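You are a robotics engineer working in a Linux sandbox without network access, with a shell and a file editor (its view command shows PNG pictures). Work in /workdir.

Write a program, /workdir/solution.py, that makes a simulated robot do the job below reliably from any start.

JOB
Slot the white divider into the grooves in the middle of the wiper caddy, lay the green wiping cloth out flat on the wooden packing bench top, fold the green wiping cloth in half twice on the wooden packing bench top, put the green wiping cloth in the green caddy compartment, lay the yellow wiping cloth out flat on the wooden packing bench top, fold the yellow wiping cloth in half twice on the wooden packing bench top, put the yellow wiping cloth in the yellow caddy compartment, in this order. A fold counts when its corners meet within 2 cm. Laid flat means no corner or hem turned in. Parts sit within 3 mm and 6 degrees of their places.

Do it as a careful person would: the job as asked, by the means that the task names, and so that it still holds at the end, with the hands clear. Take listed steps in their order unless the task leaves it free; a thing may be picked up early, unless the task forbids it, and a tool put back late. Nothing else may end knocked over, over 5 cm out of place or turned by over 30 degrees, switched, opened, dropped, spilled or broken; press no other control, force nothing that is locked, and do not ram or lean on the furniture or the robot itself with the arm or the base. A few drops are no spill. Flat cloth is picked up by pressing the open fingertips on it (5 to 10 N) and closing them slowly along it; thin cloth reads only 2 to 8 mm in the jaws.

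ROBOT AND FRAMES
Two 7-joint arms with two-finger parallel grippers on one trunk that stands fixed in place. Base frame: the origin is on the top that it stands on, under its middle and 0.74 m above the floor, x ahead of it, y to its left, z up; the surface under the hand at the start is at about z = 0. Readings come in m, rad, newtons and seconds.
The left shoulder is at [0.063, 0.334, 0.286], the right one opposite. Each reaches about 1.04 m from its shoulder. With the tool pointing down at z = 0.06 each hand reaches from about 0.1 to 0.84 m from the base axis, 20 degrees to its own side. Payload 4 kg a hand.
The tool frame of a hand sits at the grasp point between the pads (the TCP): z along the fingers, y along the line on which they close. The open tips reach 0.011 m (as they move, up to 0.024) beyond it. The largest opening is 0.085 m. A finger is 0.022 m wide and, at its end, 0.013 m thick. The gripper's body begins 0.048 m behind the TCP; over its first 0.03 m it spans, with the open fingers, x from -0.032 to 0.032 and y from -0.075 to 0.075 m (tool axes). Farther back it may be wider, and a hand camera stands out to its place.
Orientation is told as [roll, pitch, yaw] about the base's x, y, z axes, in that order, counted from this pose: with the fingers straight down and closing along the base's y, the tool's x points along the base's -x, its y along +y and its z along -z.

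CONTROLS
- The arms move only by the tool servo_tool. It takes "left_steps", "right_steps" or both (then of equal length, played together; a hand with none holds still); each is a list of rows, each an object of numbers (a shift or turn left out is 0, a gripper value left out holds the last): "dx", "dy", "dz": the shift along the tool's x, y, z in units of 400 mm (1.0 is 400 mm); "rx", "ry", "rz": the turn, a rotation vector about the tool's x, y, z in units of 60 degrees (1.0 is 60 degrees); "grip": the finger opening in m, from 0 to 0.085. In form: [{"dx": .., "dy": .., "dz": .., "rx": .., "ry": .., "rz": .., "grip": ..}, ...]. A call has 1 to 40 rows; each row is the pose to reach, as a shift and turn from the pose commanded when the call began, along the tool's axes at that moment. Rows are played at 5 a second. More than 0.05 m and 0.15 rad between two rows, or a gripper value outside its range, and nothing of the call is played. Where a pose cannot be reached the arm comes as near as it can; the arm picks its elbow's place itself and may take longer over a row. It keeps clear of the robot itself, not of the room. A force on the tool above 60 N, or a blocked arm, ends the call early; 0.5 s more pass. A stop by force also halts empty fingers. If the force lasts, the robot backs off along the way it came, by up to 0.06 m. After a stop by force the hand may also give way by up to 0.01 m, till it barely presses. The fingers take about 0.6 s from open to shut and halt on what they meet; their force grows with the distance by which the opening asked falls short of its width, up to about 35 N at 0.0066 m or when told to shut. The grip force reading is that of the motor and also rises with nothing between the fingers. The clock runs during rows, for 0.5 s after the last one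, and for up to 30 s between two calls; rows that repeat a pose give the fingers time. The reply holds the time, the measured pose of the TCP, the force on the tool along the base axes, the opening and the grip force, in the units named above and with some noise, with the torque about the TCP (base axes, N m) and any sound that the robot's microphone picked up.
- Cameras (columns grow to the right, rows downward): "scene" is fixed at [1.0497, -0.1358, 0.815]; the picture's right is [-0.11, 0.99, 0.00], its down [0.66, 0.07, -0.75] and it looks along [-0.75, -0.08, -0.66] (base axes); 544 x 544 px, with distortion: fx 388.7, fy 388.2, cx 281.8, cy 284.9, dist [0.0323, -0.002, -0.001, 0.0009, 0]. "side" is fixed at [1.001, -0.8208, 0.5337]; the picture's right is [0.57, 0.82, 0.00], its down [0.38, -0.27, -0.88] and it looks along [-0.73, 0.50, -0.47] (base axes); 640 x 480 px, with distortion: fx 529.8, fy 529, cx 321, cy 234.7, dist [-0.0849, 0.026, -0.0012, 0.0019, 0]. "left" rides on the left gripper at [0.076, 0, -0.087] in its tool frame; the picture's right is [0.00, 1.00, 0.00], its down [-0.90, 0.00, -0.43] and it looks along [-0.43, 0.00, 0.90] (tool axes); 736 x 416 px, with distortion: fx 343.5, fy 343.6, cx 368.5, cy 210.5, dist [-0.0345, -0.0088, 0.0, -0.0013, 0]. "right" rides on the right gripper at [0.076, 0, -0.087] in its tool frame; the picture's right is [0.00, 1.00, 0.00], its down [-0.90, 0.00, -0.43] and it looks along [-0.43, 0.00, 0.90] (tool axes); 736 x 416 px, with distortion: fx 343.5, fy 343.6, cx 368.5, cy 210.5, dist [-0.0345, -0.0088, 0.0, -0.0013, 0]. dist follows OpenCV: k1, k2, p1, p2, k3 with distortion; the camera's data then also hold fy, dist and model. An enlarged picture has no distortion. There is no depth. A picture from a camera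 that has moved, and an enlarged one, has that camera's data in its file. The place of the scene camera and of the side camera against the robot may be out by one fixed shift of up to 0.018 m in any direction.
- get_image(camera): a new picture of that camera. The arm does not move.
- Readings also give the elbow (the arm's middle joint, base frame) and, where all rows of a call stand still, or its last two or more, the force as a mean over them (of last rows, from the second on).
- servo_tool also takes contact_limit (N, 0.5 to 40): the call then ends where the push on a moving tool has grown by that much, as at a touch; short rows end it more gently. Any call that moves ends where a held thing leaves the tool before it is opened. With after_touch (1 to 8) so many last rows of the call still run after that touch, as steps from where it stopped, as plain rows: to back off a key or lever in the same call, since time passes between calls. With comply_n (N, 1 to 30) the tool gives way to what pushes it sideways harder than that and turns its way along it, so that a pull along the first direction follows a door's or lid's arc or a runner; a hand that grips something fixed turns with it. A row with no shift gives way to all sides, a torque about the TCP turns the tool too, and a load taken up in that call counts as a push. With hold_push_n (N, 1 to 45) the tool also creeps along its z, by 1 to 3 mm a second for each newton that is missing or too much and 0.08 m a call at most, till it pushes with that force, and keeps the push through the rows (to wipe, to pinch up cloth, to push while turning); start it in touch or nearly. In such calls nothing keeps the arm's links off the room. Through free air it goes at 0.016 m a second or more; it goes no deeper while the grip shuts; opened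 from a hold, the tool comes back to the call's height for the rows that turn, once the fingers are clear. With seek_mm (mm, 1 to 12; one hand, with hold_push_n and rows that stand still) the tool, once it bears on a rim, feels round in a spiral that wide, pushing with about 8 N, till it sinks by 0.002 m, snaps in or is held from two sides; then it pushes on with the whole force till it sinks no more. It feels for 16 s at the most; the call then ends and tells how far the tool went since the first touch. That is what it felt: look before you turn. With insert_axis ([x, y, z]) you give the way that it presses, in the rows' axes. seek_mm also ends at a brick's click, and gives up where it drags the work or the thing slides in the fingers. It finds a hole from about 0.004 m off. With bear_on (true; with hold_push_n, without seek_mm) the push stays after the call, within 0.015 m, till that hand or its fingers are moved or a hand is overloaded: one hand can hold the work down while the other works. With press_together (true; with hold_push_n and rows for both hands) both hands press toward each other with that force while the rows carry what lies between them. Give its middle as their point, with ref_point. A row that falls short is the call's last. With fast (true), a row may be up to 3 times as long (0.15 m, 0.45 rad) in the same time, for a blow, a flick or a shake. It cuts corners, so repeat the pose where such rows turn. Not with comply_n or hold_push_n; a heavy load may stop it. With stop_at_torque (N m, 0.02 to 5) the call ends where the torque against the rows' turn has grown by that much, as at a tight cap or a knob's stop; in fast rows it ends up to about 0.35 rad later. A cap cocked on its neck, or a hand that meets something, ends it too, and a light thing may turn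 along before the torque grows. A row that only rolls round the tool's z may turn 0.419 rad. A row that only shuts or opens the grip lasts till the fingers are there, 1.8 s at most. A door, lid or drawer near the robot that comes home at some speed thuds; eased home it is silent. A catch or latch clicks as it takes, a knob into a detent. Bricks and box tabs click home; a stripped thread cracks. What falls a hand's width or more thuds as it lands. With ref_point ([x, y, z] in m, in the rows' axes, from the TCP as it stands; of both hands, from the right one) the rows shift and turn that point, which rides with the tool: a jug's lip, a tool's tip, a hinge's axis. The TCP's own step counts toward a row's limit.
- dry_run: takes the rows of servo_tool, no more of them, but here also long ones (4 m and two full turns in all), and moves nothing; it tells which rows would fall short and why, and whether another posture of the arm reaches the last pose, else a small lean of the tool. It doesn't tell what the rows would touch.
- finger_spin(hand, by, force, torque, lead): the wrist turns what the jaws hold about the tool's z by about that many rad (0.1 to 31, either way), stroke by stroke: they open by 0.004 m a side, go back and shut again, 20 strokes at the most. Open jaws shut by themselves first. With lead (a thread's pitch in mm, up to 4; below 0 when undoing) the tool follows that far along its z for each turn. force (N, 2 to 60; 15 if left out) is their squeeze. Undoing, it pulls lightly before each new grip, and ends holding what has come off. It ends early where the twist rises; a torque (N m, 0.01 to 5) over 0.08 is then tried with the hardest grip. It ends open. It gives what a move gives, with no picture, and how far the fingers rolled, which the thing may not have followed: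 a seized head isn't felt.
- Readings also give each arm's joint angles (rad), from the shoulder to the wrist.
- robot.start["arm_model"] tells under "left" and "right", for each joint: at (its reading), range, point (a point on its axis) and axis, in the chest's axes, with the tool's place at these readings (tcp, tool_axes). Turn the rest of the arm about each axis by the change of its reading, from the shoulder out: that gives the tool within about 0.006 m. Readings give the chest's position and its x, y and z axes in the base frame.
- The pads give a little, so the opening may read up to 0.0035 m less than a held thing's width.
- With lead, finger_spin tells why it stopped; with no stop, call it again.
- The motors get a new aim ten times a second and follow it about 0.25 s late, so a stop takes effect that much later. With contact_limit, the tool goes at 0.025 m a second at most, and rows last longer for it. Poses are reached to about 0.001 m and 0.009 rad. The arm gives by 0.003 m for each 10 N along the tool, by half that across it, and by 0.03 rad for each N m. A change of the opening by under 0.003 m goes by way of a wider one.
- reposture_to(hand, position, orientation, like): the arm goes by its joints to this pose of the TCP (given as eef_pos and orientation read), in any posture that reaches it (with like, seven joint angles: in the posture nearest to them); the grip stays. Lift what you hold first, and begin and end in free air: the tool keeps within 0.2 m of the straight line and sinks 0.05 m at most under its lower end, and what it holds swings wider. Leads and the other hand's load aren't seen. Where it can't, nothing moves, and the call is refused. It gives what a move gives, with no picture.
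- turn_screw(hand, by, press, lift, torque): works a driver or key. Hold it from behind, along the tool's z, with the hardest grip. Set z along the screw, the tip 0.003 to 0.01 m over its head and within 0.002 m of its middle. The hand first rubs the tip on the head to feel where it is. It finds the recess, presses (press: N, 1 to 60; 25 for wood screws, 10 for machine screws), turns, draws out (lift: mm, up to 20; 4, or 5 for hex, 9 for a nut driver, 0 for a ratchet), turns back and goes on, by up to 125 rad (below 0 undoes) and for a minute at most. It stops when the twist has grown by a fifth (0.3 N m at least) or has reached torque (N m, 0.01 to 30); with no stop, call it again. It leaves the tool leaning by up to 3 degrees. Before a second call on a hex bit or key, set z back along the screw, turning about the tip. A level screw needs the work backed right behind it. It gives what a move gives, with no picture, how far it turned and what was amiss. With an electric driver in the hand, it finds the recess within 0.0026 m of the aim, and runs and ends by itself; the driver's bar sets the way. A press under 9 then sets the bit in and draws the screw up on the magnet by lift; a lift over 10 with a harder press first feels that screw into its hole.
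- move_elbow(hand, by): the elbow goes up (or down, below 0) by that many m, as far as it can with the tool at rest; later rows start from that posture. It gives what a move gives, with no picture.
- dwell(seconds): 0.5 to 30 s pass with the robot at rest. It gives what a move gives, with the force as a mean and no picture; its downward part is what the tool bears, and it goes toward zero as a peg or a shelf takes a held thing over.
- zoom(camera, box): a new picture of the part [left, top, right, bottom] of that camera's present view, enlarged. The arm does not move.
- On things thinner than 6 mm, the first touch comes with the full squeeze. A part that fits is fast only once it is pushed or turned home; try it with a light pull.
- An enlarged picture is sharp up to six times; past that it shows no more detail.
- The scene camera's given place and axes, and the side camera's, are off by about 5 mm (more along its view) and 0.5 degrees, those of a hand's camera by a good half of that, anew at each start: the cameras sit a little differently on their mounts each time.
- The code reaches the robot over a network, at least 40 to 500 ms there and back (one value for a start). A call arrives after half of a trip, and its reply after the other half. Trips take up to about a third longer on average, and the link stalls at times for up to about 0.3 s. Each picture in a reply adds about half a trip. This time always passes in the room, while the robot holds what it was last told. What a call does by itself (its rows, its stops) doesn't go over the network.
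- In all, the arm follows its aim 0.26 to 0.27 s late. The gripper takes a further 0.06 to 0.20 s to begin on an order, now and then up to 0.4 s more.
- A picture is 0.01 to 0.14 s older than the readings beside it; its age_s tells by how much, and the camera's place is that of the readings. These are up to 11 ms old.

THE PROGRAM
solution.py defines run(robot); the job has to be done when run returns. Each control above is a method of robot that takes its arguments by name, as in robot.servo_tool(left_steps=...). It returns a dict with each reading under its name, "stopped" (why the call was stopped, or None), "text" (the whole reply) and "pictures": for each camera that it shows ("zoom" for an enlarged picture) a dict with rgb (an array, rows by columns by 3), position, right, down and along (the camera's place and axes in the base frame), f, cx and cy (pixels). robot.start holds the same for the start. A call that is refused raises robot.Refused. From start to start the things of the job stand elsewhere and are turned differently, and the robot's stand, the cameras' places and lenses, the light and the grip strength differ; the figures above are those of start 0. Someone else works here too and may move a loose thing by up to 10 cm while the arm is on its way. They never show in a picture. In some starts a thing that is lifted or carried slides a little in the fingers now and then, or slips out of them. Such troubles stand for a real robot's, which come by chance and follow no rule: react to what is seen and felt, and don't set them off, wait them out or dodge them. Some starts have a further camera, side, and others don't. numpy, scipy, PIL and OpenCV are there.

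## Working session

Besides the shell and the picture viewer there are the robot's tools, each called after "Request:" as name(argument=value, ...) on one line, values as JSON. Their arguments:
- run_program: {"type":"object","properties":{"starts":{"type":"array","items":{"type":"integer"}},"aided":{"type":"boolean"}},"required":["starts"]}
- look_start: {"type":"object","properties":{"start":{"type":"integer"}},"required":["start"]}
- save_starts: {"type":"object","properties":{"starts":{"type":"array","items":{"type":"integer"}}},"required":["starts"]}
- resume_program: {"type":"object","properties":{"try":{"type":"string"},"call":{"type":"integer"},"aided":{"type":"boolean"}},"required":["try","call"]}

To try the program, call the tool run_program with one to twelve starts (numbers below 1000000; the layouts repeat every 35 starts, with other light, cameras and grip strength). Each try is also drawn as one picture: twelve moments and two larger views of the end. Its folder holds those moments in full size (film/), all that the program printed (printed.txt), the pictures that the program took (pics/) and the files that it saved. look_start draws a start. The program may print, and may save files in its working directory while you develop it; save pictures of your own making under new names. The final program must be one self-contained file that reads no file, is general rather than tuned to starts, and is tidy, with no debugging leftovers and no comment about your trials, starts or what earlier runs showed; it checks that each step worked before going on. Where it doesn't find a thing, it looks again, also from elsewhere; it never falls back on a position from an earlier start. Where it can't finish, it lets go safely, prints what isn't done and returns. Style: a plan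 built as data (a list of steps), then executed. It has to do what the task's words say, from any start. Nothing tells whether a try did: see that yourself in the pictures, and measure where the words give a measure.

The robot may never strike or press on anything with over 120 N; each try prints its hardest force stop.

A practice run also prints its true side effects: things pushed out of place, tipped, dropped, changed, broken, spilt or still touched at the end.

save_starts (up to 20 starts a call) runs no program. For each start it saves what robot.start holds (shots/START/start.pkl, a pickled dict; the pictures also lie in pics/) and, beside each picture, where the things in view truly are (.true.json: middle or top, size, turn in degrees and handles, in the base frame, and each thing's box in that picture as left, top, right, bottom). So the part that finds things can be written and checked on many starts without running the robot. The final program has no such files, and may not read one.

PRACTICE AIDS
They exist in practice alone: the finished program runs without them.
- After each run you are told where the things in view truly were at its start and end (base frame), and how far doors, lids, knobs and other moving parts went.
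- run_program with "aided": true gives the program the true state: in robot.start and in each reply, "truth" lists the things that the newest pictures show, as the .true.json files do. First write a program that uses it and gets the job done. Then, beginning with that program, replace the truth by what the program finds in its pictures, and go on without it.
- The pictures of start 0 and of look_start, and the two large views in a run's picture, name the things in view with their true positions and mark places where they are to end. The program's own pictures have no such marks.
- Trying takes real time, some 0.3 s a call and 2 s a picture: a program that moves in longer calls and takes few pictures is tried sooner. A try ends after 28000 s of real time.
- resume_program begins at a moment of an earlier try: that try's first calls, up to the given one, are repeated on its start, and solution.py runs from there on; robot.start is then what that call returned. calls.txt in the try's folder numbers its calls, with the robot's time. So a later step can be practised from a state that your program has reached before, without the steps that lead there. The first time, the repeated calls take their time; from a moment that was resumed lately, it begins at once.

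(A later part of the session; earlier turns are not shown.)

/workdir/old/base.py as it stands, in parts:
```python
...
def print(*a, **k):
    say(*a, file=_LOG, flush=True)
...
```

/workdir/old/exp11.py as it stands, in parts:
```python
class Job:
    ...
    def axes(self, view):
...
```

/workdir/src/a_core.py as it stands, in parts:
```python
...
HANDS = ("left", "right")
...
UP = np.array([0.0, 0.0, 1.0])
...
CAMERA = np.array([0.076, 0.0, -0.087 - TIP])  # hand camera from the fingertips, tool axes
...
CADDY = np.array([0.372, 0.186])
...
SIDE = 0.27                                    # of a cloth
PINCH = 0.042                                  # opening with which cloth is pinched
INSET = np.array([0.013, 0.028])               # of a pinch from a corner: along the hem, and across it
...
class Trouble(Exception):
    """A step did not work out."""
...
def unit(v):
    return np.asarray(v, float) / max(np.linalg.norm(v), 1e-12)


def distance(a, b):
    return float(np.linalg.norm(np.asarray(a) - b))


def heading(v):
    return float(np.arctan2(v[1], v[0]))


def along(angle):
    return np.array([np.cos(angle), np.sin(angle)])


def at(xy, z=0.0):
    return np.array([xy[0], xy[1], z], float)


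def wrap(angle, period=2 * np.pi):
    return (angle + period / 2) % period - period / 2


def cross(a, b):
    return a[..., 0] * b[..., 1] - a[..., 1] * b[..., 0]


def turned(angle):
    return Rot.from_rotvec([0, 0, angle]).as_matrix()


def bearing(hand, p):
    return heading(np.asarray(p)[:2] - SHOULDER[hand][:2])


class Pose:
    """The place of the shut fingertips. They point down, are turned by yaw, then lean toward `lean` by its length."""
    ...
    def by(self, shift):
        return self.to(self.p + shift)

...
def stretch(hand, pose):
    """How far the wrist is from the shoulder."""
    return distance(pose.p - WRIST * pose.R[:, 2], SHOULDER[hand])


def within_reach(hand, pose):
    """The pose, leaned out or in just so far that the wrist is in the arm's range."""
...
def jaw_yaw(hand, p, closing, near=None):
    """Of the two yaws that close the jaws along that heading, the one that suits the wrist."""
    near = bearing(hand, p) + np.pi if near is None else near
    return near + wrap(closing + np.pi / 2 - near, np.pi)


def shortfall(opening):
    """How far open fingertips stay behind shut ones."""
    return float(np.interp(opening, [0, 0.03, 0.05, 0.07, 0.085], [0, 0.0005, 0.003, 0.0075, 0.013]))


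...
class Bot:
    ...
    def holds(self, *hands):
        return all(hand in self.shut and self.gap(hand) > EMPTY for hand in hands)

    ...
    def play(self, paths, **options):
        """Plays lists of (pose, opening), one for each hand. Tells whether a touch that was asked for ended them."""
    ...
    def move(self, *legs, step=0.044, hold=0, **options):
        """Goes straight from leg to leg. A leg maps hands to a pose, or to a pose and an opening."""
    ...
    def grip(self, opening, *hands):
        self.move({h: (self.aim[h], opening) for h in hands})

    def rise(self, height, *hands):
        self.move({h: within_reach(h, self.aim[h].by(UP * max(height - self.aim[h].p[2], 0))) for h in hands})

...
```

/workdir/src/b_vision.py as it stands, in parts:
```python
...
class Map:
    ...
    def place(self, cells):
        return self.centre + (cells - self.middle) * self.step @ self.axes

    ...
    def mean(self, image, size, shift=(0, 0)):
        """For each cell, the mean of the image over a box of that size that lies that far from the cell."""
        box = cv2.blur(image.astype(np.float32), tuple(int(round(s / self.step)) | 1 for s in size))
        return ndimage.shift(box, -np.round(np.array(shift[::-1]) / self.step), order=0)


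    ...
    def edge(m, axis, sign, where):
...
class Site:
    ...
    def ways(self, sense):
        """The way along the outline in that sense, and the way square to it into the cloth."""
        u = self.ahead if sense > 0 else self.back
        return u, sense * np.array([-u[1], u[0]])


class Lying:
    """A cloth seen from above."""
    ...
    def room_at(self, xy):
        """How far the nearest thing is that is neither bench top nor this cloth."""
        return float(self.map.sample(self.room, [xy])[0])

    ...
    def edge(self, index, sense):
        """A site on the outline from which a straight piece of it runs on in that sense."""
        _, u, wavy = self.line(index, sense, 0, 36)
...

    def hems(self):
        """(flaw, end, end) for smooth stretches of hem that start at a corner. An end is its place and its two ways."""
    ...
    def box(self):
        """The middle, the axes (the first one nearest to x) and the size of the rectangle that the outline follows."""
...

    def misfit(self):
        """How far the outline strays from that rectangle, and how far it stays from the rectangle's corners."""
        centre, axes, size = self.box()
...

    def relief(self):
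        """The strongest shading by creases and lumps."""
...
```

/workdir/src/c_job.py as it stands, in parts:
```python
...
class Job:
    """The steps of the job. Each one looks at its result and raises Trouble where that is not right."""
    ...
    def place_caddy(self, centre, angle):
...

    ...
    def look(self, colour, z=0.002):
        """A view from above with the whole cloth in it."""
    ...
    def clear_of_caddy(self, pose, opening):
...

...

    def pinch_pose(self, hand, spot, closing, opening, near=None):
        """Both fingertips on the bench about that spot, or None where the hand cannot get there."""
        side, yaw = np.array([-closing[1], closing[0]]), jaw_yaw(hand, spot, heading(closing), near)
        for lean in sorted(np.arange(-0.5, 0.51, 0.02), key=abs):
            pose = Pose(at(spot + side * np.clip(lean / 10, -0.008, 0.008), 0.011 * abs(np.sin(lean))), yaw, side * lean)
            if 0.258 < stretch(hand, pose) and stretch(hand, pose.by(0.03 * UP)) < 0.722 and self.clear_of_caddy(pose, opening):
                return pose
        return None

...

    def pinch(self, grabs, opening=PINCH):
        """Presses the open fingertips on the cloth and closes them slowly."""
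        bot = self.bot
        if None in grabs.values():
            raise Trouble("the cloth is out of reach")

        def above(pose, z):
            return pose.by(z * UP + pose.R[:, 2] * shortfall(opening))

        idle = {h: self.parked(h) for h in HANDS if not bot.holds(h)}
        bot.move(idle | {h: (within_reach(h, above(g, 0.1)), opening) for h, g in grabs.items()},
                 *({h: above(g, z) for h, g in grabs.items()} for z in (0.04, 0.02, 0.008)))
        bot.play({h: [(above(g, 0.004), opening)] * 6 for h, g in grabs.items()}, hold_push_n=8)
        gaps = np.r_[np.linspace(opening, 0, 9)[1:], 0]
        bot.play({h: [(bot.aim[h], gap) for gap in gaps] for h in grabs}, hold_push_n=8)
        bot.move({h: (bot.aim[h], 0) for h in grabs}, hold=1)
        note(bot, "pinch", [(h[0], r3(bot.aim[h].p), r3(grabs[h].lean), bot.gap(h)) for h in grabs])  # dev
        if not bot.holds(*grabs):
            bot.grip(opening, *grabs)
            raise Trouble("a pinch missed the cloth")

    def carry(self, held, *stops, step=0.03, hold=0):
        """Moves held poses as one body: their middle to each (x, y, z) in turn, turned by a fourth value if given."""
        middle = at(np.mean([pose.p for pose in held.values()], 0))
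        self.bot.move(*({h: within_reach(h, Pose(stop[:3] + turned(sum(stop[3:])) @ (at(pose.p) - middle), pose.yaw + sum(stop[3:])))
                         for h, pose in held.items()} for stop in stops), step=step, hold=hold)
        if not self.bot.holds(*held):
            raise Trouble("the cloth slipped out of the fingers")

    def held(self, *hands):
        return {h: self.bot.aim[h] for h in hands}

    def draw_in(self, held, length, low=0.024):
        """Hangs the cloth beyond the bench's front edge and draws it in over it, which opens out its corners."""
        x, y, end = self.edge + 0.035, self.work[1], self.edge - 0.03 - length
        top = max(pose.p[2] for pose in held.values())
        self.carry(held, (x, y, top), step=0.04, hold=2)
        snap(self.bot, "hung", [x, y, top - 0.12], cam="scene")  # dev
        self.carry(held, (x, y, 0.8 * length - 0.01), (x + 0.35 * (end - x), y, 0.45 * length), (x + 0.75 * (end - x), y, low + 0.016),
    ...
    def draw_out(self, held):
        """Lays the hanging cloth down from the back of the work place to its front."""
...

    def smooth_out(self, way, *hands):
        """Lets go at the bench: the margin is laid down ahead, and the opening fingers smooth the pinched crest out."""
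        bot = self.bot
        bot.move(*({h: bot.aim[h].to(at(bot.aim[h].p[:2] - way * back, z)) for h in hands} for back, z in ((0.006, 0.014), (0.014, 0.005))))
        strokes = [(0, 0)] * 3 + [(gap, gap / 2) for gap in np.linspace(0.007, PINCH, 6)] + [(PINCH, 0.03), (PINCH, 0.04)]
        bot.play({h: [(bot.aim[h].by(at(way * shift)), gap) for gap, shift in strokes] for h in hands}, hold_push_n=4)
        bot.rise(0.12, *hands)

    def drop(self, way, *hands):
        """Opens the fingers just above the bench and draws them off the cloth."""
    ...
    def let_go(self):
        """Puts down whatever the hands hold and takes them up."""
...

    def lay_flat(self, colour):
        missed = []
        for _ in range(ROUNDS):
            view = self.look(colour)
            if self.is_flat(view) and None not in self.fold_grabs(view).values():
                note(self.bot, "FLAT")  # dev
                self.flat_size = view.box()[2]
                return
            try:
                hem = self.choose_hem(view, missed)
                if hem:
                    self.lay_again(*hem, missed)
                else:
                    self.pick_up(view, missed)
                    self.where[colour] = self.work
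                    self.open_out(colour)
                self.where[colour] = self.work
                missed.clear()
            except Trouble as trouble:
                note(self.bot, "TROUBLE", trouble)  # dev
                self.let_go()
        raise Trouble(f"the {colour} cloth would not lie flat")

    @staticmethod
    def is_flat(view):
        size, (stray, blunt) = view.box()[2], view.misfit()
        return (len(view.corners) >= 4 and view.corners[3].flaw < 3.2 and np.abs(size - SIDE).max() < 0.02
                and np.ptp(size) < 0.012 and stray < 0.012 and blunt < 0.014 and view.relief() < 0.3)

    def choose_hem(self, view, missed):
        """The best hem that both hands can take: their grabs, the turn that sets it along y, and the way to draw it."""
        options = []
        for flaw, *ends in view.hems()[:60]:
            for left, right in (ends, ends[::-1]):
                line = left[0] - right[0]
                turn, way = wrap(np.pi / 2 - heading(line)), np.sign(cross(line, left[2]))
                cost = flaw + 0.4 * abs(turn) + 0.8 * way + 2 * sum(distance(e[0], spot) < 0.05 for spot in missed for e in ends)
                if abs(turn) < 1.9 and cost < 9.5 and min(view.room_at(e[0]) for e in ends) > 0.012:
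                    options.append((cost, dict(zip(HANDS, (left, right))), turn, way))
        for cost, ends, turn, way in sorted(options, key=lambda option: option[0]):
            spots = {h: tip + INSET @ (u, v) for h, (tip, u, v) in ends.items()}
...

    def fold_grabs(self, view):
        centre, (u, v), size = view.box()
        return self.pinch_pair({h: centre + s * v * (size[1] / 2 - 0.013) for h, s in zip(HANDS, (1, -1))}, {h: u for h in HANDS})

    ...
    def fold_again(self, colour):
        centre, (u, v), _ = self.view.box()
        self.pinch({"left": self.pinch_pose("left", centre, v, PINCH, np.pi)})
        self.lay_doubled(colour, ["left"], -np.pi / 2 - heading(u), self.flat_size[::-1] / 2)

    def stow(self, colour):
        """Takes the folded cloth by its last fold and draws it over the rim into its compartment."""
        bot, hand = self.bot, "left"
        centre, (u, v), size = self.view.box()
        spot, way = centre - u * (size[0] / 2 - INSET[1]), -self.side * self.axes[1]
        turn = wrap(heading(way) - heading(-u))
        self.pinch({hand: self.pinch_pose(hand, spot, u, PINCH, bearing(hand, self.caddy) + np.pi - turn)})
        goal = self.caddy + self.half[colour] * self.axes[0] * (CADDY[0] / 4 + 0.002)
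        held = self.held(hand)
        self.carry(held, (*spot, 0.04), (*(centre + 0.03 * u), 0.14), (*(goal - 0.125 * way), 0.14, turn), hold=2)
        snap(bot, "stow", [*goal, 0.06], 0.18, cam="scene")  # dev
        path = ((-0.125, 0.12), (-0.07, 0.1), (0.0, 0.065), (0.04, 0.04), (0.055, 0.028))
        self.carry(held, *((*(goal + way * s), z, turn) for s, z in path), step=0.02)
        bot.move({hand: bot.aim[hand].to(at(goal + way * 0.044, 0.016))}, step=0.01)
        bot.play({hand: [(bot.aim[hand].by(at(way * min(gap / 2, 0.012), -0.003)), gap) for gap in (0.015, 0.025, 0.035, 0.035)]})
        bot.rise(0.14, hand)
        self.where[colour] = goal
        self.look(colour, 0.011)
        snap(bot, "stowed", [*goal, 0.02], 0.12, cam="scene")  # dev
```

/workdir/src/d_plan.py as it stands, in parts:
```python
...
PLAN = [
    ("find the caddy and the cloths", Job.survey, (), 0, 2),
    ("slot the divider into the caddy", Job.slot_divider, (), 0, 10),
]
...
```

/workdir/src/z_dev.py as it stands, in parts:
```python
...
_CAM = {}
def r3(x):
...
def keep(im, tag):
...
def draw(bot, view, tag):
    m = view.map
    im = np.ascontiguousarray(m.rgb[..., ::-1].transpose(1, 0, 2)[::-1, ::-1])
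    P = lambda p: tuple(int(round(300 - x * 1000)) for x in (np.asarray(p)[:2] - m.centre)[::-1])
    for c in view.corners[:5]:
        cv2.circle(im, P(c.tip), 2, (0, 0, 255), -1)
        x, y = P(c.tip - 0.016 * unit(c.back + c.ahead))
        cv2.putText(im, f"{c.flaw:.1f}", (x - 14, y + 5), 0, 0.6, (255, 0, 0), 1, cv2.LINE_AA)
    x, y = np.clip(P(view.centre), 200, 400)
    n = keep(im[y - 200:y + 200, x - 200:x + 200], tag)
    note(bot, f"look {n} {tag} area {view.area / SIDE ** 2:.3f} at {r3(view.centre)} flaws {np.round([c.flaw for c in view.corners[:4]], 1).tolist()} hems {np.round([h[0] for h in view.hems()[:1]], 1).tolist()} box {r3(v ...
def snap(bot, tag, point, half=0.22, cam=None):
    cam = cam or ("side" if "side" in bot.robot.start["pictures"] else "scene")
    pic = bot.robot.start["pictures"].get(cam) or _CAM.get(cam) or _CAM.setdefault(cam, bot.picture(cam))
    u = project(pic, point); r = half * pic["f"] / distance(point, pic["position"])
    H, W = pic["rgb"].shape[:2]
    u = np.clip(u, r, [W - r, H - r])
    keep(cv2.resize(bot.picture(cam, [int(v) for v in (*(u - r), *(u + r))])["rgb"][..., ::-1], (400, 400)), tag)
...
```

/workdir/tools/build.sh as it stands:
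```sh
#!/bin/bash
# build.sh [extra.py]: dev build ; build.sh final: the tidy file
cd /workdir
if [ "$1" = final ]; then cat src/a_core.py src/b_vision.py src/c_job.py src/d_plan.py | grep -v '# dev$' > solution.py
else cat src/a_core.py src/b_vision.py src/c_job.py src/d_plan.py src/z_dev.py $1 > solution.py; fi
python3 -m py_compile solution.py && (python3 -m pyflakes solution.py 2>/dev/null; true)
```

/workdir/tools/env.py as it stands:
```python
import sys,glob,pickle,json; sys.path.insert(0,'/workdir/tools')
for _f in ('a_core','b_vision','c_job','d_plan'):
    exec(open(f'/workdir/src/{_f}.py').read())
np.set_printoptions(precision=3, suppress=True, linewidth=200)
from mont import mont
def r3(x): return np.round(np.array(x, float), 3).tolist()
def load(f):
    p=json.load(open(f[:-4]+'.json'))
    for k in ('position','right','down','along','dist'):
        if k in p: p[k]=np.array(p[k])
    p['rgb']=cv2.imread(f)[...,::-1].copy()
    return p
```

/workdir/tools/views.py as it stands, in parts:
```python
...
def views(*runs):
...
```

View /workdir/view/a.png

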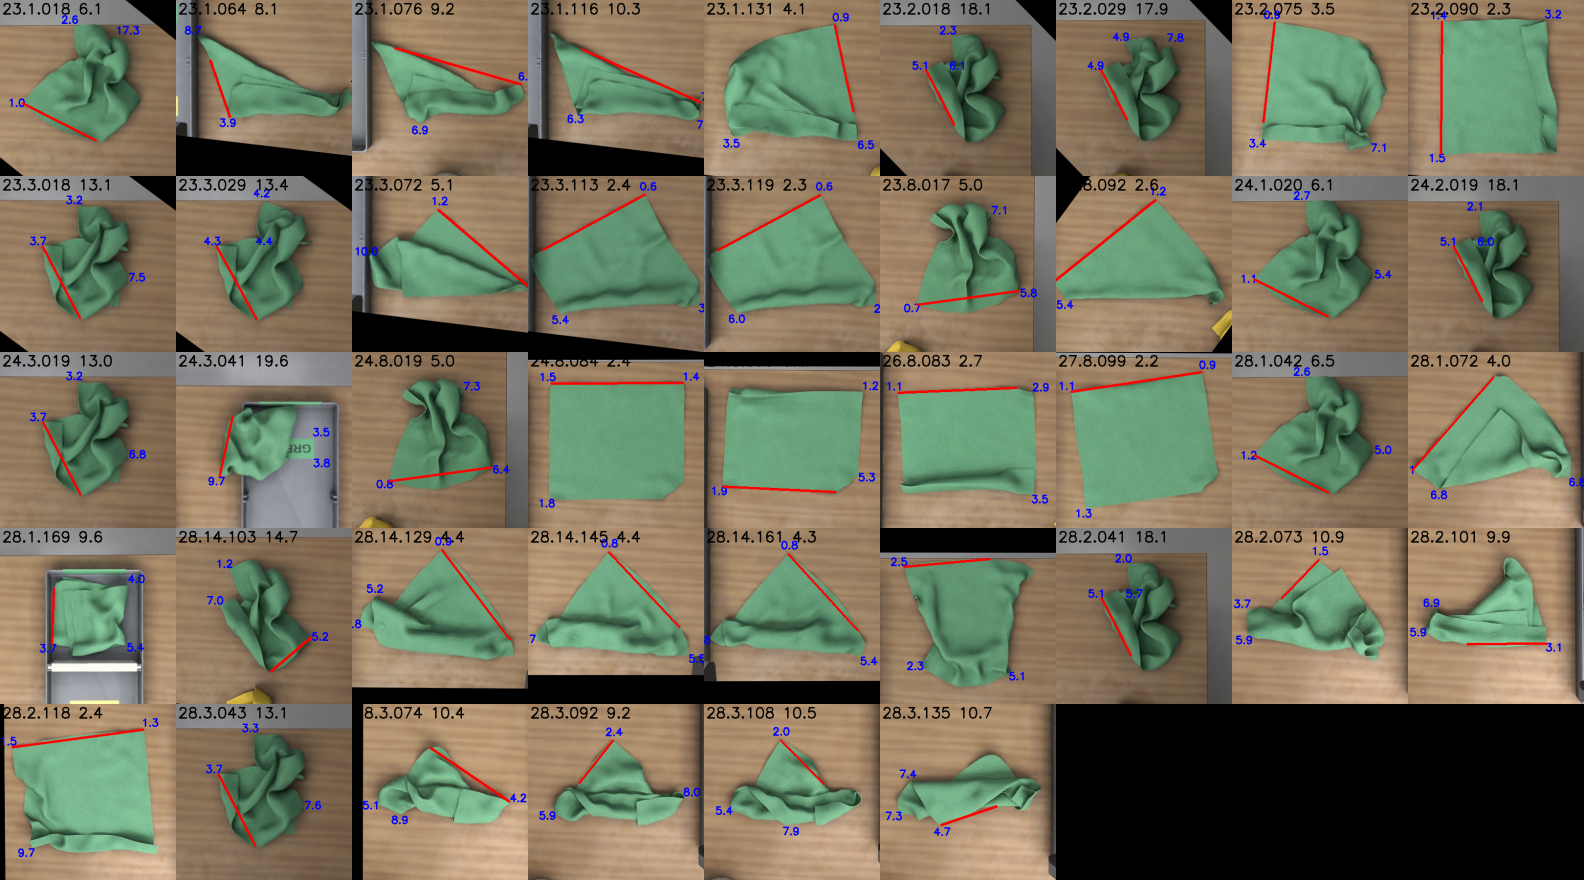

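```bash
cd /workdir; python3 - <<'E'
p='src/c_job.py'; s=open(p).read()
def between(a,b,new):
    global s
    i=s.index(a); j=s.index(b,i) if b else len(s)
    s=s[:i]+new+s[j:]
between("    def pinch_pose(","    def pinch(self",'''    def pinch_pose(self, hand, spot, closing, near=None, splay=(0.0, 0.0)):
        """Both fingertips on the bench about that spot, or None where the hand cannot get there."""
        side, yaw = np.array([-closing[1], closing[0]]), jaw_yaw(hand, spot, heading(closing), near)
        for lean in sorted(np.arange(-0.5, 0.51, 0.02), key=lambda lean: abs(lean - side @ splay)):
            pose = Pose(at(spot + side * np.clip(lean / 10, -0.008, 0.008), 0.011 * abs(np.sin(lean))), yaw, side * lean)
            if 0.258 < stretch(hand, pose) and stretch(hand, pose.by(0.03 * UP)) < 0.722 and self.clear_of_caddy(pose, PINCH):
                return pose
        return None

    def pinch_pair(self, spots, closings, turn=0.0):
        """Pinch poses for both hands that leave the wrists room to carry the cloth to the work place, or None."""
        def strain(yaw):
            return max(abs(yaw + t - np.pi - bearing(h, p)) for h in HANDS for p, t in ((spots[h], 0), (self.work, turn)))

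        line, leans = spots["left"] - spots["right"], splay(spots)
        yaw = min(heading(line) + np.pi * np.arange(-1, 4), key=strain)
        grabs = {h: self.pinch_pose(h, spots[h], closings[h], yaw, leans[h]) for h in HANDS}
        if None in grabs.values() or strain(yaw) > 2.85:
            return None
        camera_room = np.linalg.norm(line) + CAMERA[2] * (grabs["left"].lean - grabs["right"].lean) @ unit(line)
        return grabs if camera_room > 0.15 else None

''')
s=s.replace('''    def pinch(self, grabs, opening=PINCH):''','''    def pinch(self, grabs):''')
s=s.replace('''        if None in grabs.values():
            raise Trouble("the cloth is out of reach")

        def above(pose, z):
            return pose.by(z * UP + pose.R[:, 2] * shortfall(opening))
''','''        if grabs is None or None in grabs.values():
            raise Trouble("the cloth is out of reach")

        def above(pose, z):
            return pose.by(z * UP + pose.R[:, 2] * shortfall(PINCH))
''')
s=s.replace("above(g, 0.1)), opening) for","above(g, 0.1)), PINCH) for").replace("(above(g, 0.004), opening)","(above(g, 0.004), PINCH)").replace("np.linspace(opening, 0, 9)","np.linspace(PINCH, 0, 9)").replace("bot.grip(opening, *grabs)","bot.grip(PINCH, *grabs)")
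between("    def carry(","    def held(",'''    def carry(self, held, *stops, step=0.03, hold=0):
        """Moves held poses as one body: their middle to each (x, y, z) in turn, turned by a fourth value if given."""
        middle, legs = np.mean([pose.p for pose in held.values()], 0), []
        for stop in stops:
            turn = sum(stop[3:])
            places = {h: stop[:3] + turned(turn) @ at(pose.p - middle) for h, pose in held.items()}
            legs.append({h: within_reach(h, Pose(places[h], held[h].yaw + turn, lean)) for h, lean in splay(places).items()})
        self.bot.move(*legs, step=step, hold=hold)
        if not self.bot.holds(*held):
            raise Trouble("the cloth slipped out of the fingers")

    def shake(self, *hands):
        """Shakes the hanging cloth up and down to loosen its folds."""
        bot = self.bot
        bot.play({h: [(within_reach(h, bot.aim[h].by(z * UP)), 0) for z in (0.11, 0) * 3 + (0, 0)] for h in hands}, fast=True)

''')
s=s.replace("+ [(PINCH, 0.03), (PINCH, 0.04)]","+ [(PINCH, 0.031), (PINCH, 0.042), (PINCH, 0.053)]")
between("    def lay_flat(","    def fold_grabs(",'''    def lay_flat(self, colour):
        avoid = []
        for _ in range(ROUNDS):
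            view = self.look(colour)
            if self.is_flat(view) and self.fold_grabs(view):
                note(self.bot, "FLAT")  # dev
                self.flat_size = view.box()[2]
                return
            hem = self.choose_hem(view, avoid)
            grabs = hem[0] if hem else self.choose_edge(view, avoid)
            try:
                self.pinch(grabs)
                self.where[colour] = self.work
                if hem:
                    self.lay_by_hem(*hem[1:], bunched=view.area < 0.85 * SIDE ** 2)
                else:
                    self.trail()
                avoid = [self.bot.aim[h].p[:2] for h in grabs]
            except Trouble as trouble:
                note(self.bot, "TROUBLE", trouble)  # dev
                avoid += [grab.p[:2] for grab in grabs.values()]
                self.let_go()
        raise Trouble(f"the {colour} cloth would not lie flat")

    @staticmethod
    def is_flat(view):
        size, (stray, blunt) = view.box()[2], view.misfit()
        return np.abs(size - SIDE).max() < 0.015 and np.ptp(size) < 0.009 and stray < 0.009 and blunt < 0.01 and view.relief() < 0.3

    def choose_hem(self, view, avoid):
        """The best hem that both hands can take: their grabs, the turn that sets it along y, and the way to draw it."""
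        options = []
        for flaw, *ends in view.hems():
            tried = [sum(distance(end[0], spot) < 0.055 for spot in avoid) for end in ends]
            for left, right in (ends, ends[::-1]):
                line = left[0] - right[0]
                turn, way = wrap(np.pi / 2 - heading(line)), np.sign(cross(line, left[2]))
                cost = flaw + 0.4 * abs(turn) + 0.8 * way + 0.5 * sum(tried) + 2.5 * min(tried)
                if abs(turn) < 1.9 and cost < 12.5:
                    options.append((cost, dict(zip(HANDS, (left, right))), turn, way))
        for cost, ends, turn, way in sorted(options, key=lambda option: option[0]):
            spots = {h: tip + INSET @ (u, v) for h, (tip, u, v) in ends.items()}
            grabs = min(map(view.room_at, spots.values())) > 0.03 and self.pinch_pair(spots, {h: end[2] for h, end in ends.items()}, turn)
            if grabs:
                note(self.bot, "RELAY cost", r3(cost), "span", r3(distance(*(e[0] for e in ends.values()))), "turn", r3(turn), "way", way)  # dev
                mark(grabs)  # dev
                return grabs, turn, way
        return None

    def choose_edge(self, view, avoid):
        """A grab for the right hand alone: on a smooth piece of the cloth's edge, or else in its middle."""
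        places = [(30, view.centre, along(angle)) for angle in np.arange(4) * np.pi / 4]
        for index in range(0, len(view.outline), 8):
            site = view.edge(index, 1)
            u, v = site.ways(1)
            places.append((site.flaw, site.tip + 0.022 * u + 0.015 * v, u))
        for flaw, spot, u in sorted(places, key=lambda place: place[0] + 40 * (view.room_at(place[1]) < 0.035)
                                    + 3 * sum(distance(place[1], other) < 0.05 for other in avoid)):
            grab = self.pinch_pose("right", spot, u)
            if grab is not None:
                note(self.bot, "PICK flaw", r3(flaw))  # dev
                mark({"right": grab})  # dev
                return {"right": grab}
        raise Trouble("the cloth is out of reach")

    def lay_by_hem(self, turn, way, bunched):
        """Lifts the pinched hem and lays the cloth down anew."""
        held = self.held(*HANDS)
        start = (held["left"].p + held["right"].p)[:2] / 2
        path = ((0, 0.05), (0.1, 0.13), (0.4, 0.22), (0.7, 0.28), (1, 0.3))
        self.carry(held, *((*(start + (self.work - start) * s), z, turn * s) for s, z in path), step=0.04)
        if bunched:
            self.shake(*HANDS)
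        if way < 0:
            self.draw_in(self.held(*HANDS), SIDE)
        else:
            self.draw_out(self.held(*HANDS))
        self.smooth_out(along(0) * way, *HANDS)

    def trail(self):
        """Shakes the cloth out from the right hand and trails it over the bench's edge, so that a corner shows."""
        bot = self.bot
        start = bot.aim["right"]
        high = Pose((self.work[0], start.p[1], 0.36), bearing("right", self.work) + np.pi)
        bot.move(*({"right": within_reach("right", pose)} for pose in (start.by(0.2 * UP), high)))
        self.shake("right")
        self.carry(self.held("right"), at(high.p, 0.42))
        self.draw_in(self.held("right"), 0.33, 0.03)
        self.drop(-along(0), "right")

    # ------------------------------------------------------------ folding and stowing

''')
s=s.replace('self.pinch_pose("left", centre, v, PINCH, np.pi)','self.pinch_pose("left", centre, v, np.pi)')
between("    def stow(",None,'''    def stow(self, colour):
        """Takes the folded cloth by its last fold and draws it over the rim into its compartment."""
        bot = self.bot
        centre, (u, v), size = self.view.box()
        spot, way = centre - u * (size[0] / 2 - 0.012), -self.side * self.axes[1]
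        turn = wrap(heading(way) - heading(-u))
        self.pinch({"left": self.pinch_pose("left", spot, v, np.pi)})
        goal = self.caddy + self.half[colour] * self.axes[0] * (CADDY[0] / 4 + 0.002)
        held = self.held("left")
        self.carry(held, (*spot, 0.03), (*(centre + 0.02 * u), 0.15), (*(goal - 0.135 * way), 0.15, turn), hold=2)
        snap(bot, "stow", [*goal - 0.1 * way, 0.06], 0.15, cam="scene")  # dev
        path = ((-0.135, 0.135), (-0.07, 0.11), (0.0, 0.07), (0.045, 0.04), (0.062, 0.02), (0.06, 0.011))
        self.carry(held, *((*(goal + way * s), z, turn) for s, z in path), step=0.02)
        bot.play({"left": [(bot.aim["left"], gap) for gap in np.r_[0, 0, 0, np.linspace(0.012, PINCH + 0.004, 7)]]}, hold_push_n=4)
        bot.rise(0.14, "left")
        self.where[colour] = goal
        self.look(colour, 0.011)
        snap(bot, "stowed", [*goal, 0.02], 0.12, cam="scene")  # dev

''')
open(p,'w').write(s)

p='src/a_core.py'; s=open(p).read()
s=s.replace('''def shortfall(''','''def splay(places):
    """Leans that keep hands apart whose fingertips are close together."""
    middle = np.mean(list(places.values()), 0)
    return {h: unit(middle - p)[:2] * max(0.085 - distance(middle, p), 0) / -CAMERA[2] for h, p in places.items()}


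def shortfall(''')
open(p,'w').write(s)
p='src/z_dev.py'; s=open(p).read()
s=s.replace('''    n = keep(im[y - 200:y + 200, x - 200:x + 200], tag)
''','''    n = keep(im[y - 200:y + 200, x - 200:x + 200], tag)
    _CAM["last"] = (im, P, x, y, f"v{n:02d}_{tag}.png")
''').replace("def snap(",'''def mark(grabs):
    im, P, x, y, name = _CAM["last"]
    for h, g in grabs.items():
        cv2.line(im, P(g.p + g.R[:, 1] * PINCH / 2), P(g.p - g.R[:, 1] * PINCH / 2), (0, 0, 255) if h == "left" else (255, 0, 255), 3)
    cv2.imwrite(name, im[y - 200:y + 200, x - 200:x + 200])
def snap(''')
open(p,'w').write(s)
E
grep -n "hung" src/c_job.py
cat > /tmp/x1.py <<'E'
# yellow only: the divider step stays (it frees the work place)
del PLAN[2:6]
for k in range(2,6): PLAN[k] = PLAN[k][:4] + (0,)
ROUNDS = 7
E
sed -i '/snap(self.bot, "hung"/d' src/c_job.py
tools/build.sh /tmp/x1.py; python3 - <<'E'
exec(open('/workdir/tools/env.py').read())
V=pickle.load(open('/tmp/views.pkl','rb'))
import time
note=lambda *a:print(*a[1:],end=' '); mark=lambda g:None
for n,p,c in V:
    if not n.startswith('28'): continue
    j=Job.__new__(Job); j.bot=None
    B='.14.' in n
    j.place_caddy(np.array([0.345,0.315 if B else -0.085]),0); j.edge=0.567; j.work=np.array([0.387,0.04 if B else 0.19])
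    t=time.time(); v=Lying(p,'green',c,0.002)
    if not v.found: continue
    print(n,j.is_flat(v),end=' '); h=j.choose_hem(v,[]) or j.choose_edge(v,[]); print(f'{time.time()-t:.1f}s')
E
```

```text
225:        snap(self.bot, "hung", [x, y, top - 0.12], cam="scene")  # dev
28.1.042 False PICK flaw 1.263 1.3s
28.1.072 False RELAY cost 5.159 span 0.25 turn -0.853 way 1.0 0.4s
28.1.090 False RELAY cost 1.648 span 0.258 turn -0.071 way -1.0 0.4s
28.1.106 False RELAY cost 3.147 span 0.273 turn -1.626 way -1.0 0.5s
28.1.123 True RELAY cost 2.684 span 0.273 turn -1.553 way -1.0 0.6s
28.1.137 False RELAY cost 3.073 span 0.277 turn 0.008 way -1.0 0.4s
28.1.153 False RELAY cost 5.143 span 0.138 turn 1.533 way -1.0 0.3s
28.1.169 False PICK flaw 30.0 0.4s
28.14.103 False PICK flaw 1.637 0.4s
28.14.129 False RELAY cost 5.597 span 0.229 turn 0.922 way 1.0 0.4s
28.14.145 False RELAY cost 5.498 span 0.21 turn 0.813 way 1.0 0.4s
28.14.161 False RELAY cost 5.471 span 0.211 turn 0.834 way 1.0 0.4s
28.14.175 False RELAY cost 6.667 span 0.24 turn -0.023 way 1.0 0.4s
28.2.041 False PICK flaw 2.582 0.5s
28.2.073 False PICK flaw 1.094 0.5s
28.2.101 False RELAY cost 9.15 span 0.162 turn -0.007 way -1.0 0.4s
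28.2.118 False RELAY cost 3.263 span 0.27 turn -0.133 way 1.0 0.5s
28.2.134 True RELAY cost 3.378 span 0.247 turn 1.548 way -1.0 0.6s
28.3.043 False PICK flaw 3.349 0.4s
28.3.074 False RELAY cost 11.472 span 0.194 turn 0.598 way 1.0 0.4s
28.3.092 False PICK flaw 2.401 0.5s
28.3.108 False RELAY cost 11.656 span 0.124 turn 0.797 way 1.0 0.3s
28.3.135 False PICK flaw 1.418 0.5s
```

```bash
cd /workdir; python3 - <<'E'
exec(open('/workdir/tools/env.py').read())
V=pickle.load(open('/tmp/views.pkl','rb'))
for n,p,c in V:
    if n not in('28.2.073','28.3.092'): continue
    j=Job.__new__(Job); j.bot=None
    j.place_caddy(np.array([0.345,-0.085]),0); j.edge=0.567; j.work=np.array([0.387,0.19])
    v=Lying(p,'green',c,0.002)
    for f,*ends in v.hems()[:3]:
        for l,r in (ends,ends[::-1]):
            line=l[0]-r[0]; turn=wrap(np.pi/2-heading(line))
            if abs(turn)>1.9: continue
            spots={h:e[0]+INSET@(e[1],e[2]) for h,e in zip(HANDS,(l,r))}; L=splay(spots)
            g={h:j.pinch_pose(h,spots[h],e[2],None,L[h]) for h,e in zip(HANDS,(l,r))}
            print(n,r3(f),r3(turn),{h:r3(s) for h,s in spots.items()},r3(distance(*spots.values())),[r3(x) for x in L.values()],[x and r3(x.lean) for x in g.values()],[r3(v.room_at(s)) for s in spots.values()])
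E
```

```text
28.2.073 10.915 -0.801 {'left': [0.345, 0.236], 'right': [0.405, 0.177]} 0.085 [[0.275, -0.268], [-0.275, 0.268]] [[0.114, -0.112], [-0.28, 0.257]] [0.146, 0.161]
28.2.073 11.047 -0.801 {'left': [0.341, 0.24], 'right': [0.405, 0.177]} 0.09 [[0.257, -0.252], [-0.257, 0.252]] [[0.117, -0.11], [-0.266, 0.243]] [0.142, 0.161]
28.2.073 11.505 -0.801 {'left': [0.337, 0.244], 'right': [0.405, 0.177]} 0.096 [[0.238, -0.234], [-0.238, 0.234]] [[0.103, -0.095], [-0.251, 0.23]] [0.138, 0.161]
28.3.092 9.226 -0.904 {'left': [0.293, 0.226], 'right': [0.355, 0.177]} 0.079 [[0.32, -0.255], [-0.32, 0.255]] [[0.0, -0.0], [-0.298, 0.267]] [0.157, 0.17]
28.3.092 9.396 -0.911 {'left': [0.288, 0.229], 'right': [0.355, 0.177]} 0.085 [[0.302, -0.238], [-0.302, 0.238]] [[-0.017, 0.01], [-0.283, 0.254]] [0.154, 0.17]
28.3.092 10.005 -0.92 {'left': [0.284, 0.232], 'right': [0.355, 0.177]} 0.09 [[0.285, -0.22], [-0.285, 0.22]] [[-0.052, 0.031], [-0.268, 0.24]] [0.152, 0.17]
```

```bash
cd /workdir; python3 - <<'E'
p='src/a_core.py'; s=open(p).read()
i=s.index("def splay("); j=s.index("def shortfall(")
s=s[:i]+'''def splay(places):
    """Leans for hands at those places: where they are close together, the right one leans to make room for a camera."""
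    leans = {h: np.zeros(2) for h in places}
    if len(places) == 2:
        line = (places["left"] - places["right"])[:2]
        leans["right"] = unit(line) * max(0.152 - np.linalg.norm(line), 0) / 0.13
    return leans


'''+s[j:]
open(p,'w').write(s)
p='src/c_job.py'; s=open(p).read()
s=s.replace('''np.linalg.norm(line) + CAMERA[2] * (grabs["left"].lean - grabs["right"].lean) @ unit(line)
        return grabs if camera_room > 0.15 else None''','''np.linalg.norm(line) + 0.13 * (grabs["right"].lean - grabs["left"].lean) @ unit(line)
        return grabs if camera_room > 0.144 else None''')
s=s.replace("def pinch_pose(self, hand, spot, closing, near=None, splay=(0.0, 0.0)):","def pinch_pose(self, hand, spot, closing, near=None, leaning=(0.0, 0.0)):").replace("side @ splay","side @ leaning").replace("np.arange(-0.5, 0.51, 0.02)","np.arange(-0.54, 0.55, 0.02)")
open(p,'w').write(s)
E
tools/build.sh /tmp/x1.py
```

```text
(no output)
```

Request:
run_program(starts=[4,5,6,23])

```text
start 4: the program ran to its end; ended at 317 s after 120 calls; force stops 0; side effects: none; picture: runs/029_start4/film.png
truly, at the start (base frame, m): white divider middle [0.397, 0.141, 0.018], turned 62.0 degrees; green wiping cloth middle [0.387, -0.598, 0.02]; wooden packing bench top top [0.17, -0.225, 0.0], turned -90.0 degrees; green caddy compartment top [0.44, -0.085, 0.004], turned 90.0 degrees; yellow wiping cloth middle [0.102, -0.608, 0.016]; yellow caddy compartment top [0.25, -0.085, 0.004], turned 90.0 degrees; wiper caddy middle [0.345, -0.085, 0.02], turned 90.0 degrees
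truly, at the end (base frame, m): white divider middle [0.345, -0.084, 0.022], turned 90.0 degrees; green wiping cloth middle [0.387, -0.598, 0.02]; wooden packing bench top top [0.17, -0.225, 0.0], turned -90.0 degrees; green caddy compartment top [0.44, -0.082, 0.004], turned 90.0 degrees; yellow wiping cloth middle [0.358, 0.204, 0.003]; yellow caddy compartment top [0.25, -0.083, 0.004], turned 90.0 degrees; short black tube middle [0.261, 0.53, 0.063], turned 90.0 degrees; filler tool head middle [0.139, 0.65, 0.249], slid to 0.0 (shut 0.0, open 0.04); short silver tube middle [0.203, 0.53, 0.063], turned 90.0 degrees
truly, parts that move: filler tool head slides from 0 (shut) to 40 (open) mm: 0 at the start, 0 to 0 on the way, 0 at the end; filler carriage slides from 0 (shut) to 407 (open) mm: 0 at the start, 0 to 0 on the way, 0 at the end
Could not lay the yellow cloth out flat: the yellow cloth would not lie flat.
Not done: lay the yellow cloth out flat
Not done: fold the yellow cloth in half
Not done: fold the yellow cloth in half again
Not done: put the yellow cloth in its compartment

start 5: the program ran to its end; ended at 570 s after 239 calls; force stops 0; side effects: none; picture: runs/029_start5/film.png
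truly, at the start (base frame, m): white divider middle [0.391, 0.087, 0.018], turned -20.0 degrees; green wiping cloth middle [0.406, -0.623, 0.019]; wooden packing bench top top [0.17, -0.225, 0.0], turned -90.0 degrees; green caddy compartment top [0.44, -0.085, 0.004], turned 90.0 degrees; yellow wiping cloth middle [0.176, -0.71, 0.021]; yellow caddy compartment top [0.25, -0.085, 0.004], turned 90.0 degrees; wiper caddy middle [0.345, -0.085, 0.02], turned 90.0 degrees
truly, at the end (base frame, m): white divider middle [0.345, -0.084, 0.022], turned -90.0 degrees; green wiping cloth middle [0.406, -0.623, 0.019]; wooden packing bench top top [0.17, -0.225, 0.0], turned -90.0 degrees; green caddy compartment top [0.439, -0.084, 0.004], turned 90.0 degrees; yellow wiping cloth middle [0.354, 0.188, 0.002]; yellow caddy compartment top [0.249, -0.083, 0.004], turned 90.0 degrees; short black tube middle [0.261, 0.53, 0.063], turned 90.0 degrees; filler tool head middle [0.139, 0.65, 0.249], slid to 0.0 (shut 0.0, open 0.04); short silver tube middle [0.203, 0.53, 0.063], turned 90.0 degrees
truly, parts that move: filler tool head slides from 0 (shut) to 40 (open) mm: 0 at the start, 0 to 0 on the way, 0 at the end; filler carriage slides from 0 (shut) to 407 (open) mm: 0 at the start, 0 to 0 on the way, 0 at the end
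Could not slot the divider into the caddy: the divider did not go down in its grooves.
Could not slot the divider into the caddy: the divider did not go down in its grooves.
Could not slot the divider into the caddy: the divider did not go down in its grooves.
Could not slot the divider into the caddy: the divider did not go down in its grooves.
Could not slot the divider into the caddy: the divider did not go down in its grooves.
Could not lay the yellow cloth out flat: the yellow cloth would not lie flat.
Not done: lay the yellow cloth out flat
Not done: fold the yellow cloth in half
Not done: fold the yellow cloth in half again
Not done: put the yellow cloth in its compartment

start 6: the program ran to its end; ended at 334 s after 120 calls; force stops 0; side effects: none; picture: runs/029_start6/film.png
truly, at the start (base frame, m): white divider middle [0.331, 0.121, 0.018], turned 22.0 degrees; green wiping cloth middle [0.377, -0.661, 0.019]; wooden packing bench top top [0.17, -0.225, 0.0], turned -90.0 degrees; green caddy compartment top [0.44, -0.085, 0.004], turned 90.0 degrees; yellow wiping cloth middle [0.137, -0.661, 0.02]; yellow caddy compartment top [0.25, -0.085, 0.004], turned 90.0 degrees; wiper caddy middle [0.345, -0.085, 0.02], turned 90.0 degrees; white crossbar middle [0.402, -0.059, -0.199], turned 93.0 degrees; white crossbar middle [0.402, -0.007, -0.199], turned 86.0 degrees; white crossbar middle [0.402, -0.111, -0.199], turned 90.0 degrees
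truly, at the end (base frame, m): white divider middle [0.346, -0.083, 0.022], turned -90.0 degrees; green wiping cloth middle [0.377, -0.661, 0.019]; wooden packing bench top top [0.17, -0.225, 0.0], turned -90.0 degrees; green caddy compartment top [0.441, -0.081, 0.004], turned 90.0 degrees; yellow wiping cloth middle [0.347, 0.156, 0.002]; yellow caddy compartment top [0.251, -0.082, 0.004], turned 90.0 degrees; short black tube middle [0.261, 0.53, 0.063], turned 90.0 degrees; filler tool head middle [0.139, 0.65, 0.249], slid to 0.0 (shut 0.0, open 0.04); short silver tube middle [0.203, 0.53, 0.063], turned 90.0 degrees
truly, parts that move: filler tool head slides from 0 (shut) to 40 (open) mm: 0 at the start, 0 to 0 on the way, 0 at the end; filler carriage slides from 0 (shut) to 407 (open) mm: 0 at the start, 0 to 0 on the way, 0 at the end
Could not lay the yellow cloth out flat: the yellow cloth would not lie flat.
Not done: lay the yellow cloth out flat
Not done: fold the yellow cloth in half
Not done: fold the yellow cloth in half again
Not done: put the yellow cloth in its compartment

start 23: the program ran to its end; ended at 141 s after 80 calls; force stops 0; side effects: none; picture: runs/029_start23/film.png
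truly, at the start (base frame, m): white divider middle [0.36, 0.569, 0.018], turned -45.0 degrees; green wiping cloth middle [0.43, -0.196, 0.018]; wooden packing bench top top [0.17, 0.175, 0.0], turned -90.0 degrees; green caddy compartment top [0.44, 0.315, 0.004], turned 90.0 degrees; yellow wiping cloth middle [0.182, -0.196, 0.021]; yellow caddy compartment top [0.25, 0.315, 0.004], turned 90.0 degrees; wiper caddy middle [0.345, 0.315, 0.02], turned 90.0 degrees
truly, at the end (base frame, m): white divider middle [0.344, 0.317, 0.022], turned -90.0 degrees; green wiping cloth middle [0.43, -0.196, 0.018]; wooden packing bench top top [0.17, 0.175, 0.0], turned -90.0 degrees; green caddy compartment top [0.439, 0.316, 0.004], turned 90.0 degrees; yellow wiping cloth middle [0.182, -0.196, 0.021]; yellow caddy compartment top [0.249, 0.317, 0.004], turned 90.0 degrees; wiper caddy middle [0.344, 0.317, 0.02], turned 90.0 degrees
Could not slot the divider into the caddy: the divider did not go down in its grooves.
Could not slot the divider into the caddy: the divider did not go down in its grooves.
Could not lay the yellow cloth out flat: stopped in row 11 (right hand): the arm was blocked (forearm on something outside); the commanded pose is now the measured one.
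Not done: lay the yellow cloth out flat
Not done: fold the yellow cloth in half
Not done: fold the yellow cloth in half again
Not done: put the yellow cloth in its compartment
```

```bash
cd /workdir; cat > tools/brief.py <<'E'
import sys,re,glob
n=sys.argv[1]
for d in sorted(glob.glob(f'/workdir/runs/{n}_start*'),key=lambda d:int(d.split('start')[1])):
    if len(sys.argv)>2 and d.split('start')[1] not in sys.argv[2:]: continue
    print('\n==',d.split('start')[1],end='')
    for l in open(d+'/log.txt'):
        l=l.strip().replace(', ',',')
        m=re.match(r'\[(\d+)\] (.*)',l)
        if not m: print('\n',l[:150],end=''); continue
        t,b=m.groups()
        if re.match('STEP|settle|caddy|divider',b): continue
        if b.startswith('look'):
            k=re.match(r'look (\d+) (\w+) area (\S+) at (\S+) flaws (\S+) hems (\S+) box (\S+) misfit (\S+) relief (\S+)',b).groups()
            mm=lambda s:','.join(str(round(float(x)*1000)) for x in s.strip('[]').split(','))
            print(f'\n{t} #{k[0]}{k[1]} a{float(k[2]):.2f}'+(f' {mm(k[6])} m{mm(k[7])} r{k[8]}' if float(k[2])>0.9 or int(mm(k[7]).split(',')[0])<20 else ''),end='')
        elif b.startswith('pinch'): print(' g'+'/'.join(f'{float(g)*1000:.1f}' for g in re.findall(r'\],([-\d.e]+)\)',b)),end='')
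        elif b.startswith('RELAY'): k=b.split(); print(f' R c{float(k[2]):.1f} s{float(k[4]):.2f} t{float(k[6]):.1f} w{k[8][:-2]}',end='')
        elif b.startswith('in '): print(' in',b.split(']')[0].split(',')[-1],end='')
        elif b.strip().startswith('!'): print('\n  ',t,re.sub('; the commanded.*','',b.strip())[:170],end='')
        else: print(' '+b[:70],end='')
print()
E
python3 tools/brief.py 029; tools/show.sh 029 176 9
```

```text
== 4 in 0.017
70 #1y a0.29 PICK flaw 1.744 g6.8
116 #2y a0.32 R c11.5 s0.11 t-1.2 w-1
   121 !left p=[0.251,0.18,0.008] miss=0.016 0.12 f=[23.0,49.3,5.7] gap=0.043 q=[0.32,0.54,-0.26,2.51,0.23,0.12,-0.31] None
   121 !right p=[0.316,0.138,0.014] miss=0.027 0.10 f=[-24.0,-49.7,-6.4] gap=0.0424 q=[0.63,1.0,-0.26,1.36,-0.34,1.02,-0.84] None TROUBLE an arm fell short of its pose
   123 !left p=[0.257,0.179,0.149] miss=0.006 0.11 f=[-0.1,0.0,0.6] gap=0.043 q=[0.29,0.11,-0.38,2.26,0.04,0.82,-0.2] None
   128 !right p=[0.331,0.172,0.146] miss=0.037 0.09 f=[-0.5,0.6,-0.2] gap=0.0424 q=[0.71,0.9,-0.2,1.06,-0.34,1.41,-1.1] None
132 #3y a0.33 PICK flaw 2.071 g0.1 TROUBLE a pinch missed the cloth
156 #4y a0.33 PICK flaw 3.461 g2.0
192 #5y a0.22 PICK flaw 1.337 g6.8
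229 #6y a0.43 R c7.3 s0.24 t-0.9 w1 g2.4/2.4
271 #7y a0.77 R c3.1 s0.25 t1.5 w-1 g4.2/5.0 FAILED the yellow cloth would not lie flat
== 5 in 0.051 FAILED the divider did not go down in its grooves in 0.067 FAILED the divider did not go down in its grooves in 0.057 FAILED the divider did not go down in its grooves in 0.051 FAILED the divider did not go down in its grooves in 0.049 FAILED the divider did not go down in its grooves in 0.015
286 #1y a0.27 PICK flaw 1.817 g3.6
333 #2y a0.39 R c7.6 s0.22 t-1.0 w1 g3.7/3.3
374 #3y a0.39 R c9.0 s0.18 t-0.0 w-1 g2.7/4.0
414 #4y a0.61 R c5.8 s0.16 t0.6 w1 g2.7/4.0
452 #5y a0.89 R c2.5 s0.25 t0.3 w-1 g2.5/2.3
483 #6y a1.03 275,277 m11,15 r0.24 R c2.8 s0.26 t-1.5 w-1 g2.6/2.3
525 #7y a1.03 273,280 m14,19 r0.36 R c2.6 s0.27 t-1.6 w-1 g3.2/3.5 FAILED the yellow cloth would not lie flat
== 6 in 0.015
76 #1y a0.26 PICK flaw 2.981 g0.0 TROUBLE a pinch missed the cloth
100 #2y a0.27 PICK flaw 3.107 g5.3
146 #3y a0.57 R c3.1 s0.22 t1.1 w-1 g6.0/3.2
187 #4y a0.97 269,272 m29,9 r0.10 R c2.5 s0.27 t-0.0 w1 g6.2/5.2
222 #5y a0.98 266,276 m17,17 r0.34 R c1.4 s0.27 t-0.0 w-1 g2.7/4.9
258 #6y a0.97 269,274 m28,17 r0.18 R c2.9 s0.27 t0.0 w1 g0.0/4.8 TROUBLE a pinch missed the cloth
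291 #7y a0.95 261,274 m30,5 r0.26 R c4.5 s0.19 t1.6 w-1 g4.9/3.4 FAILED the yellow cloth would not lie flat
== 23 in 0.052 FAILED the divider did not go down in its grooves in 0.037 FAILED the divider did not go down in its grooves in 0.012
   133 !left p=[0.48,0.527,0.311] miss=0.031 0.05 f=[-0.3,1.2,0.6] gap=0.0855 q=[-0.87,0.43,-0.67,1.32,0.26,1.46,-0.33] stopped in row 11 (right hand): the arm was blocked (fore
   133 !right p=[0.153,-0.224,0.368] miss=0.039 0.07 f=[0.2,-0.5,0.9] gap=0.0853 q=[0.13,-0.63,-0.37,1.94,-0.11,1.61,-0.4] stopped in row 11 (right hand): the arm was blocked (f FAILED stopped in row 11 (right hand): the arm was blocked (forearm on
```

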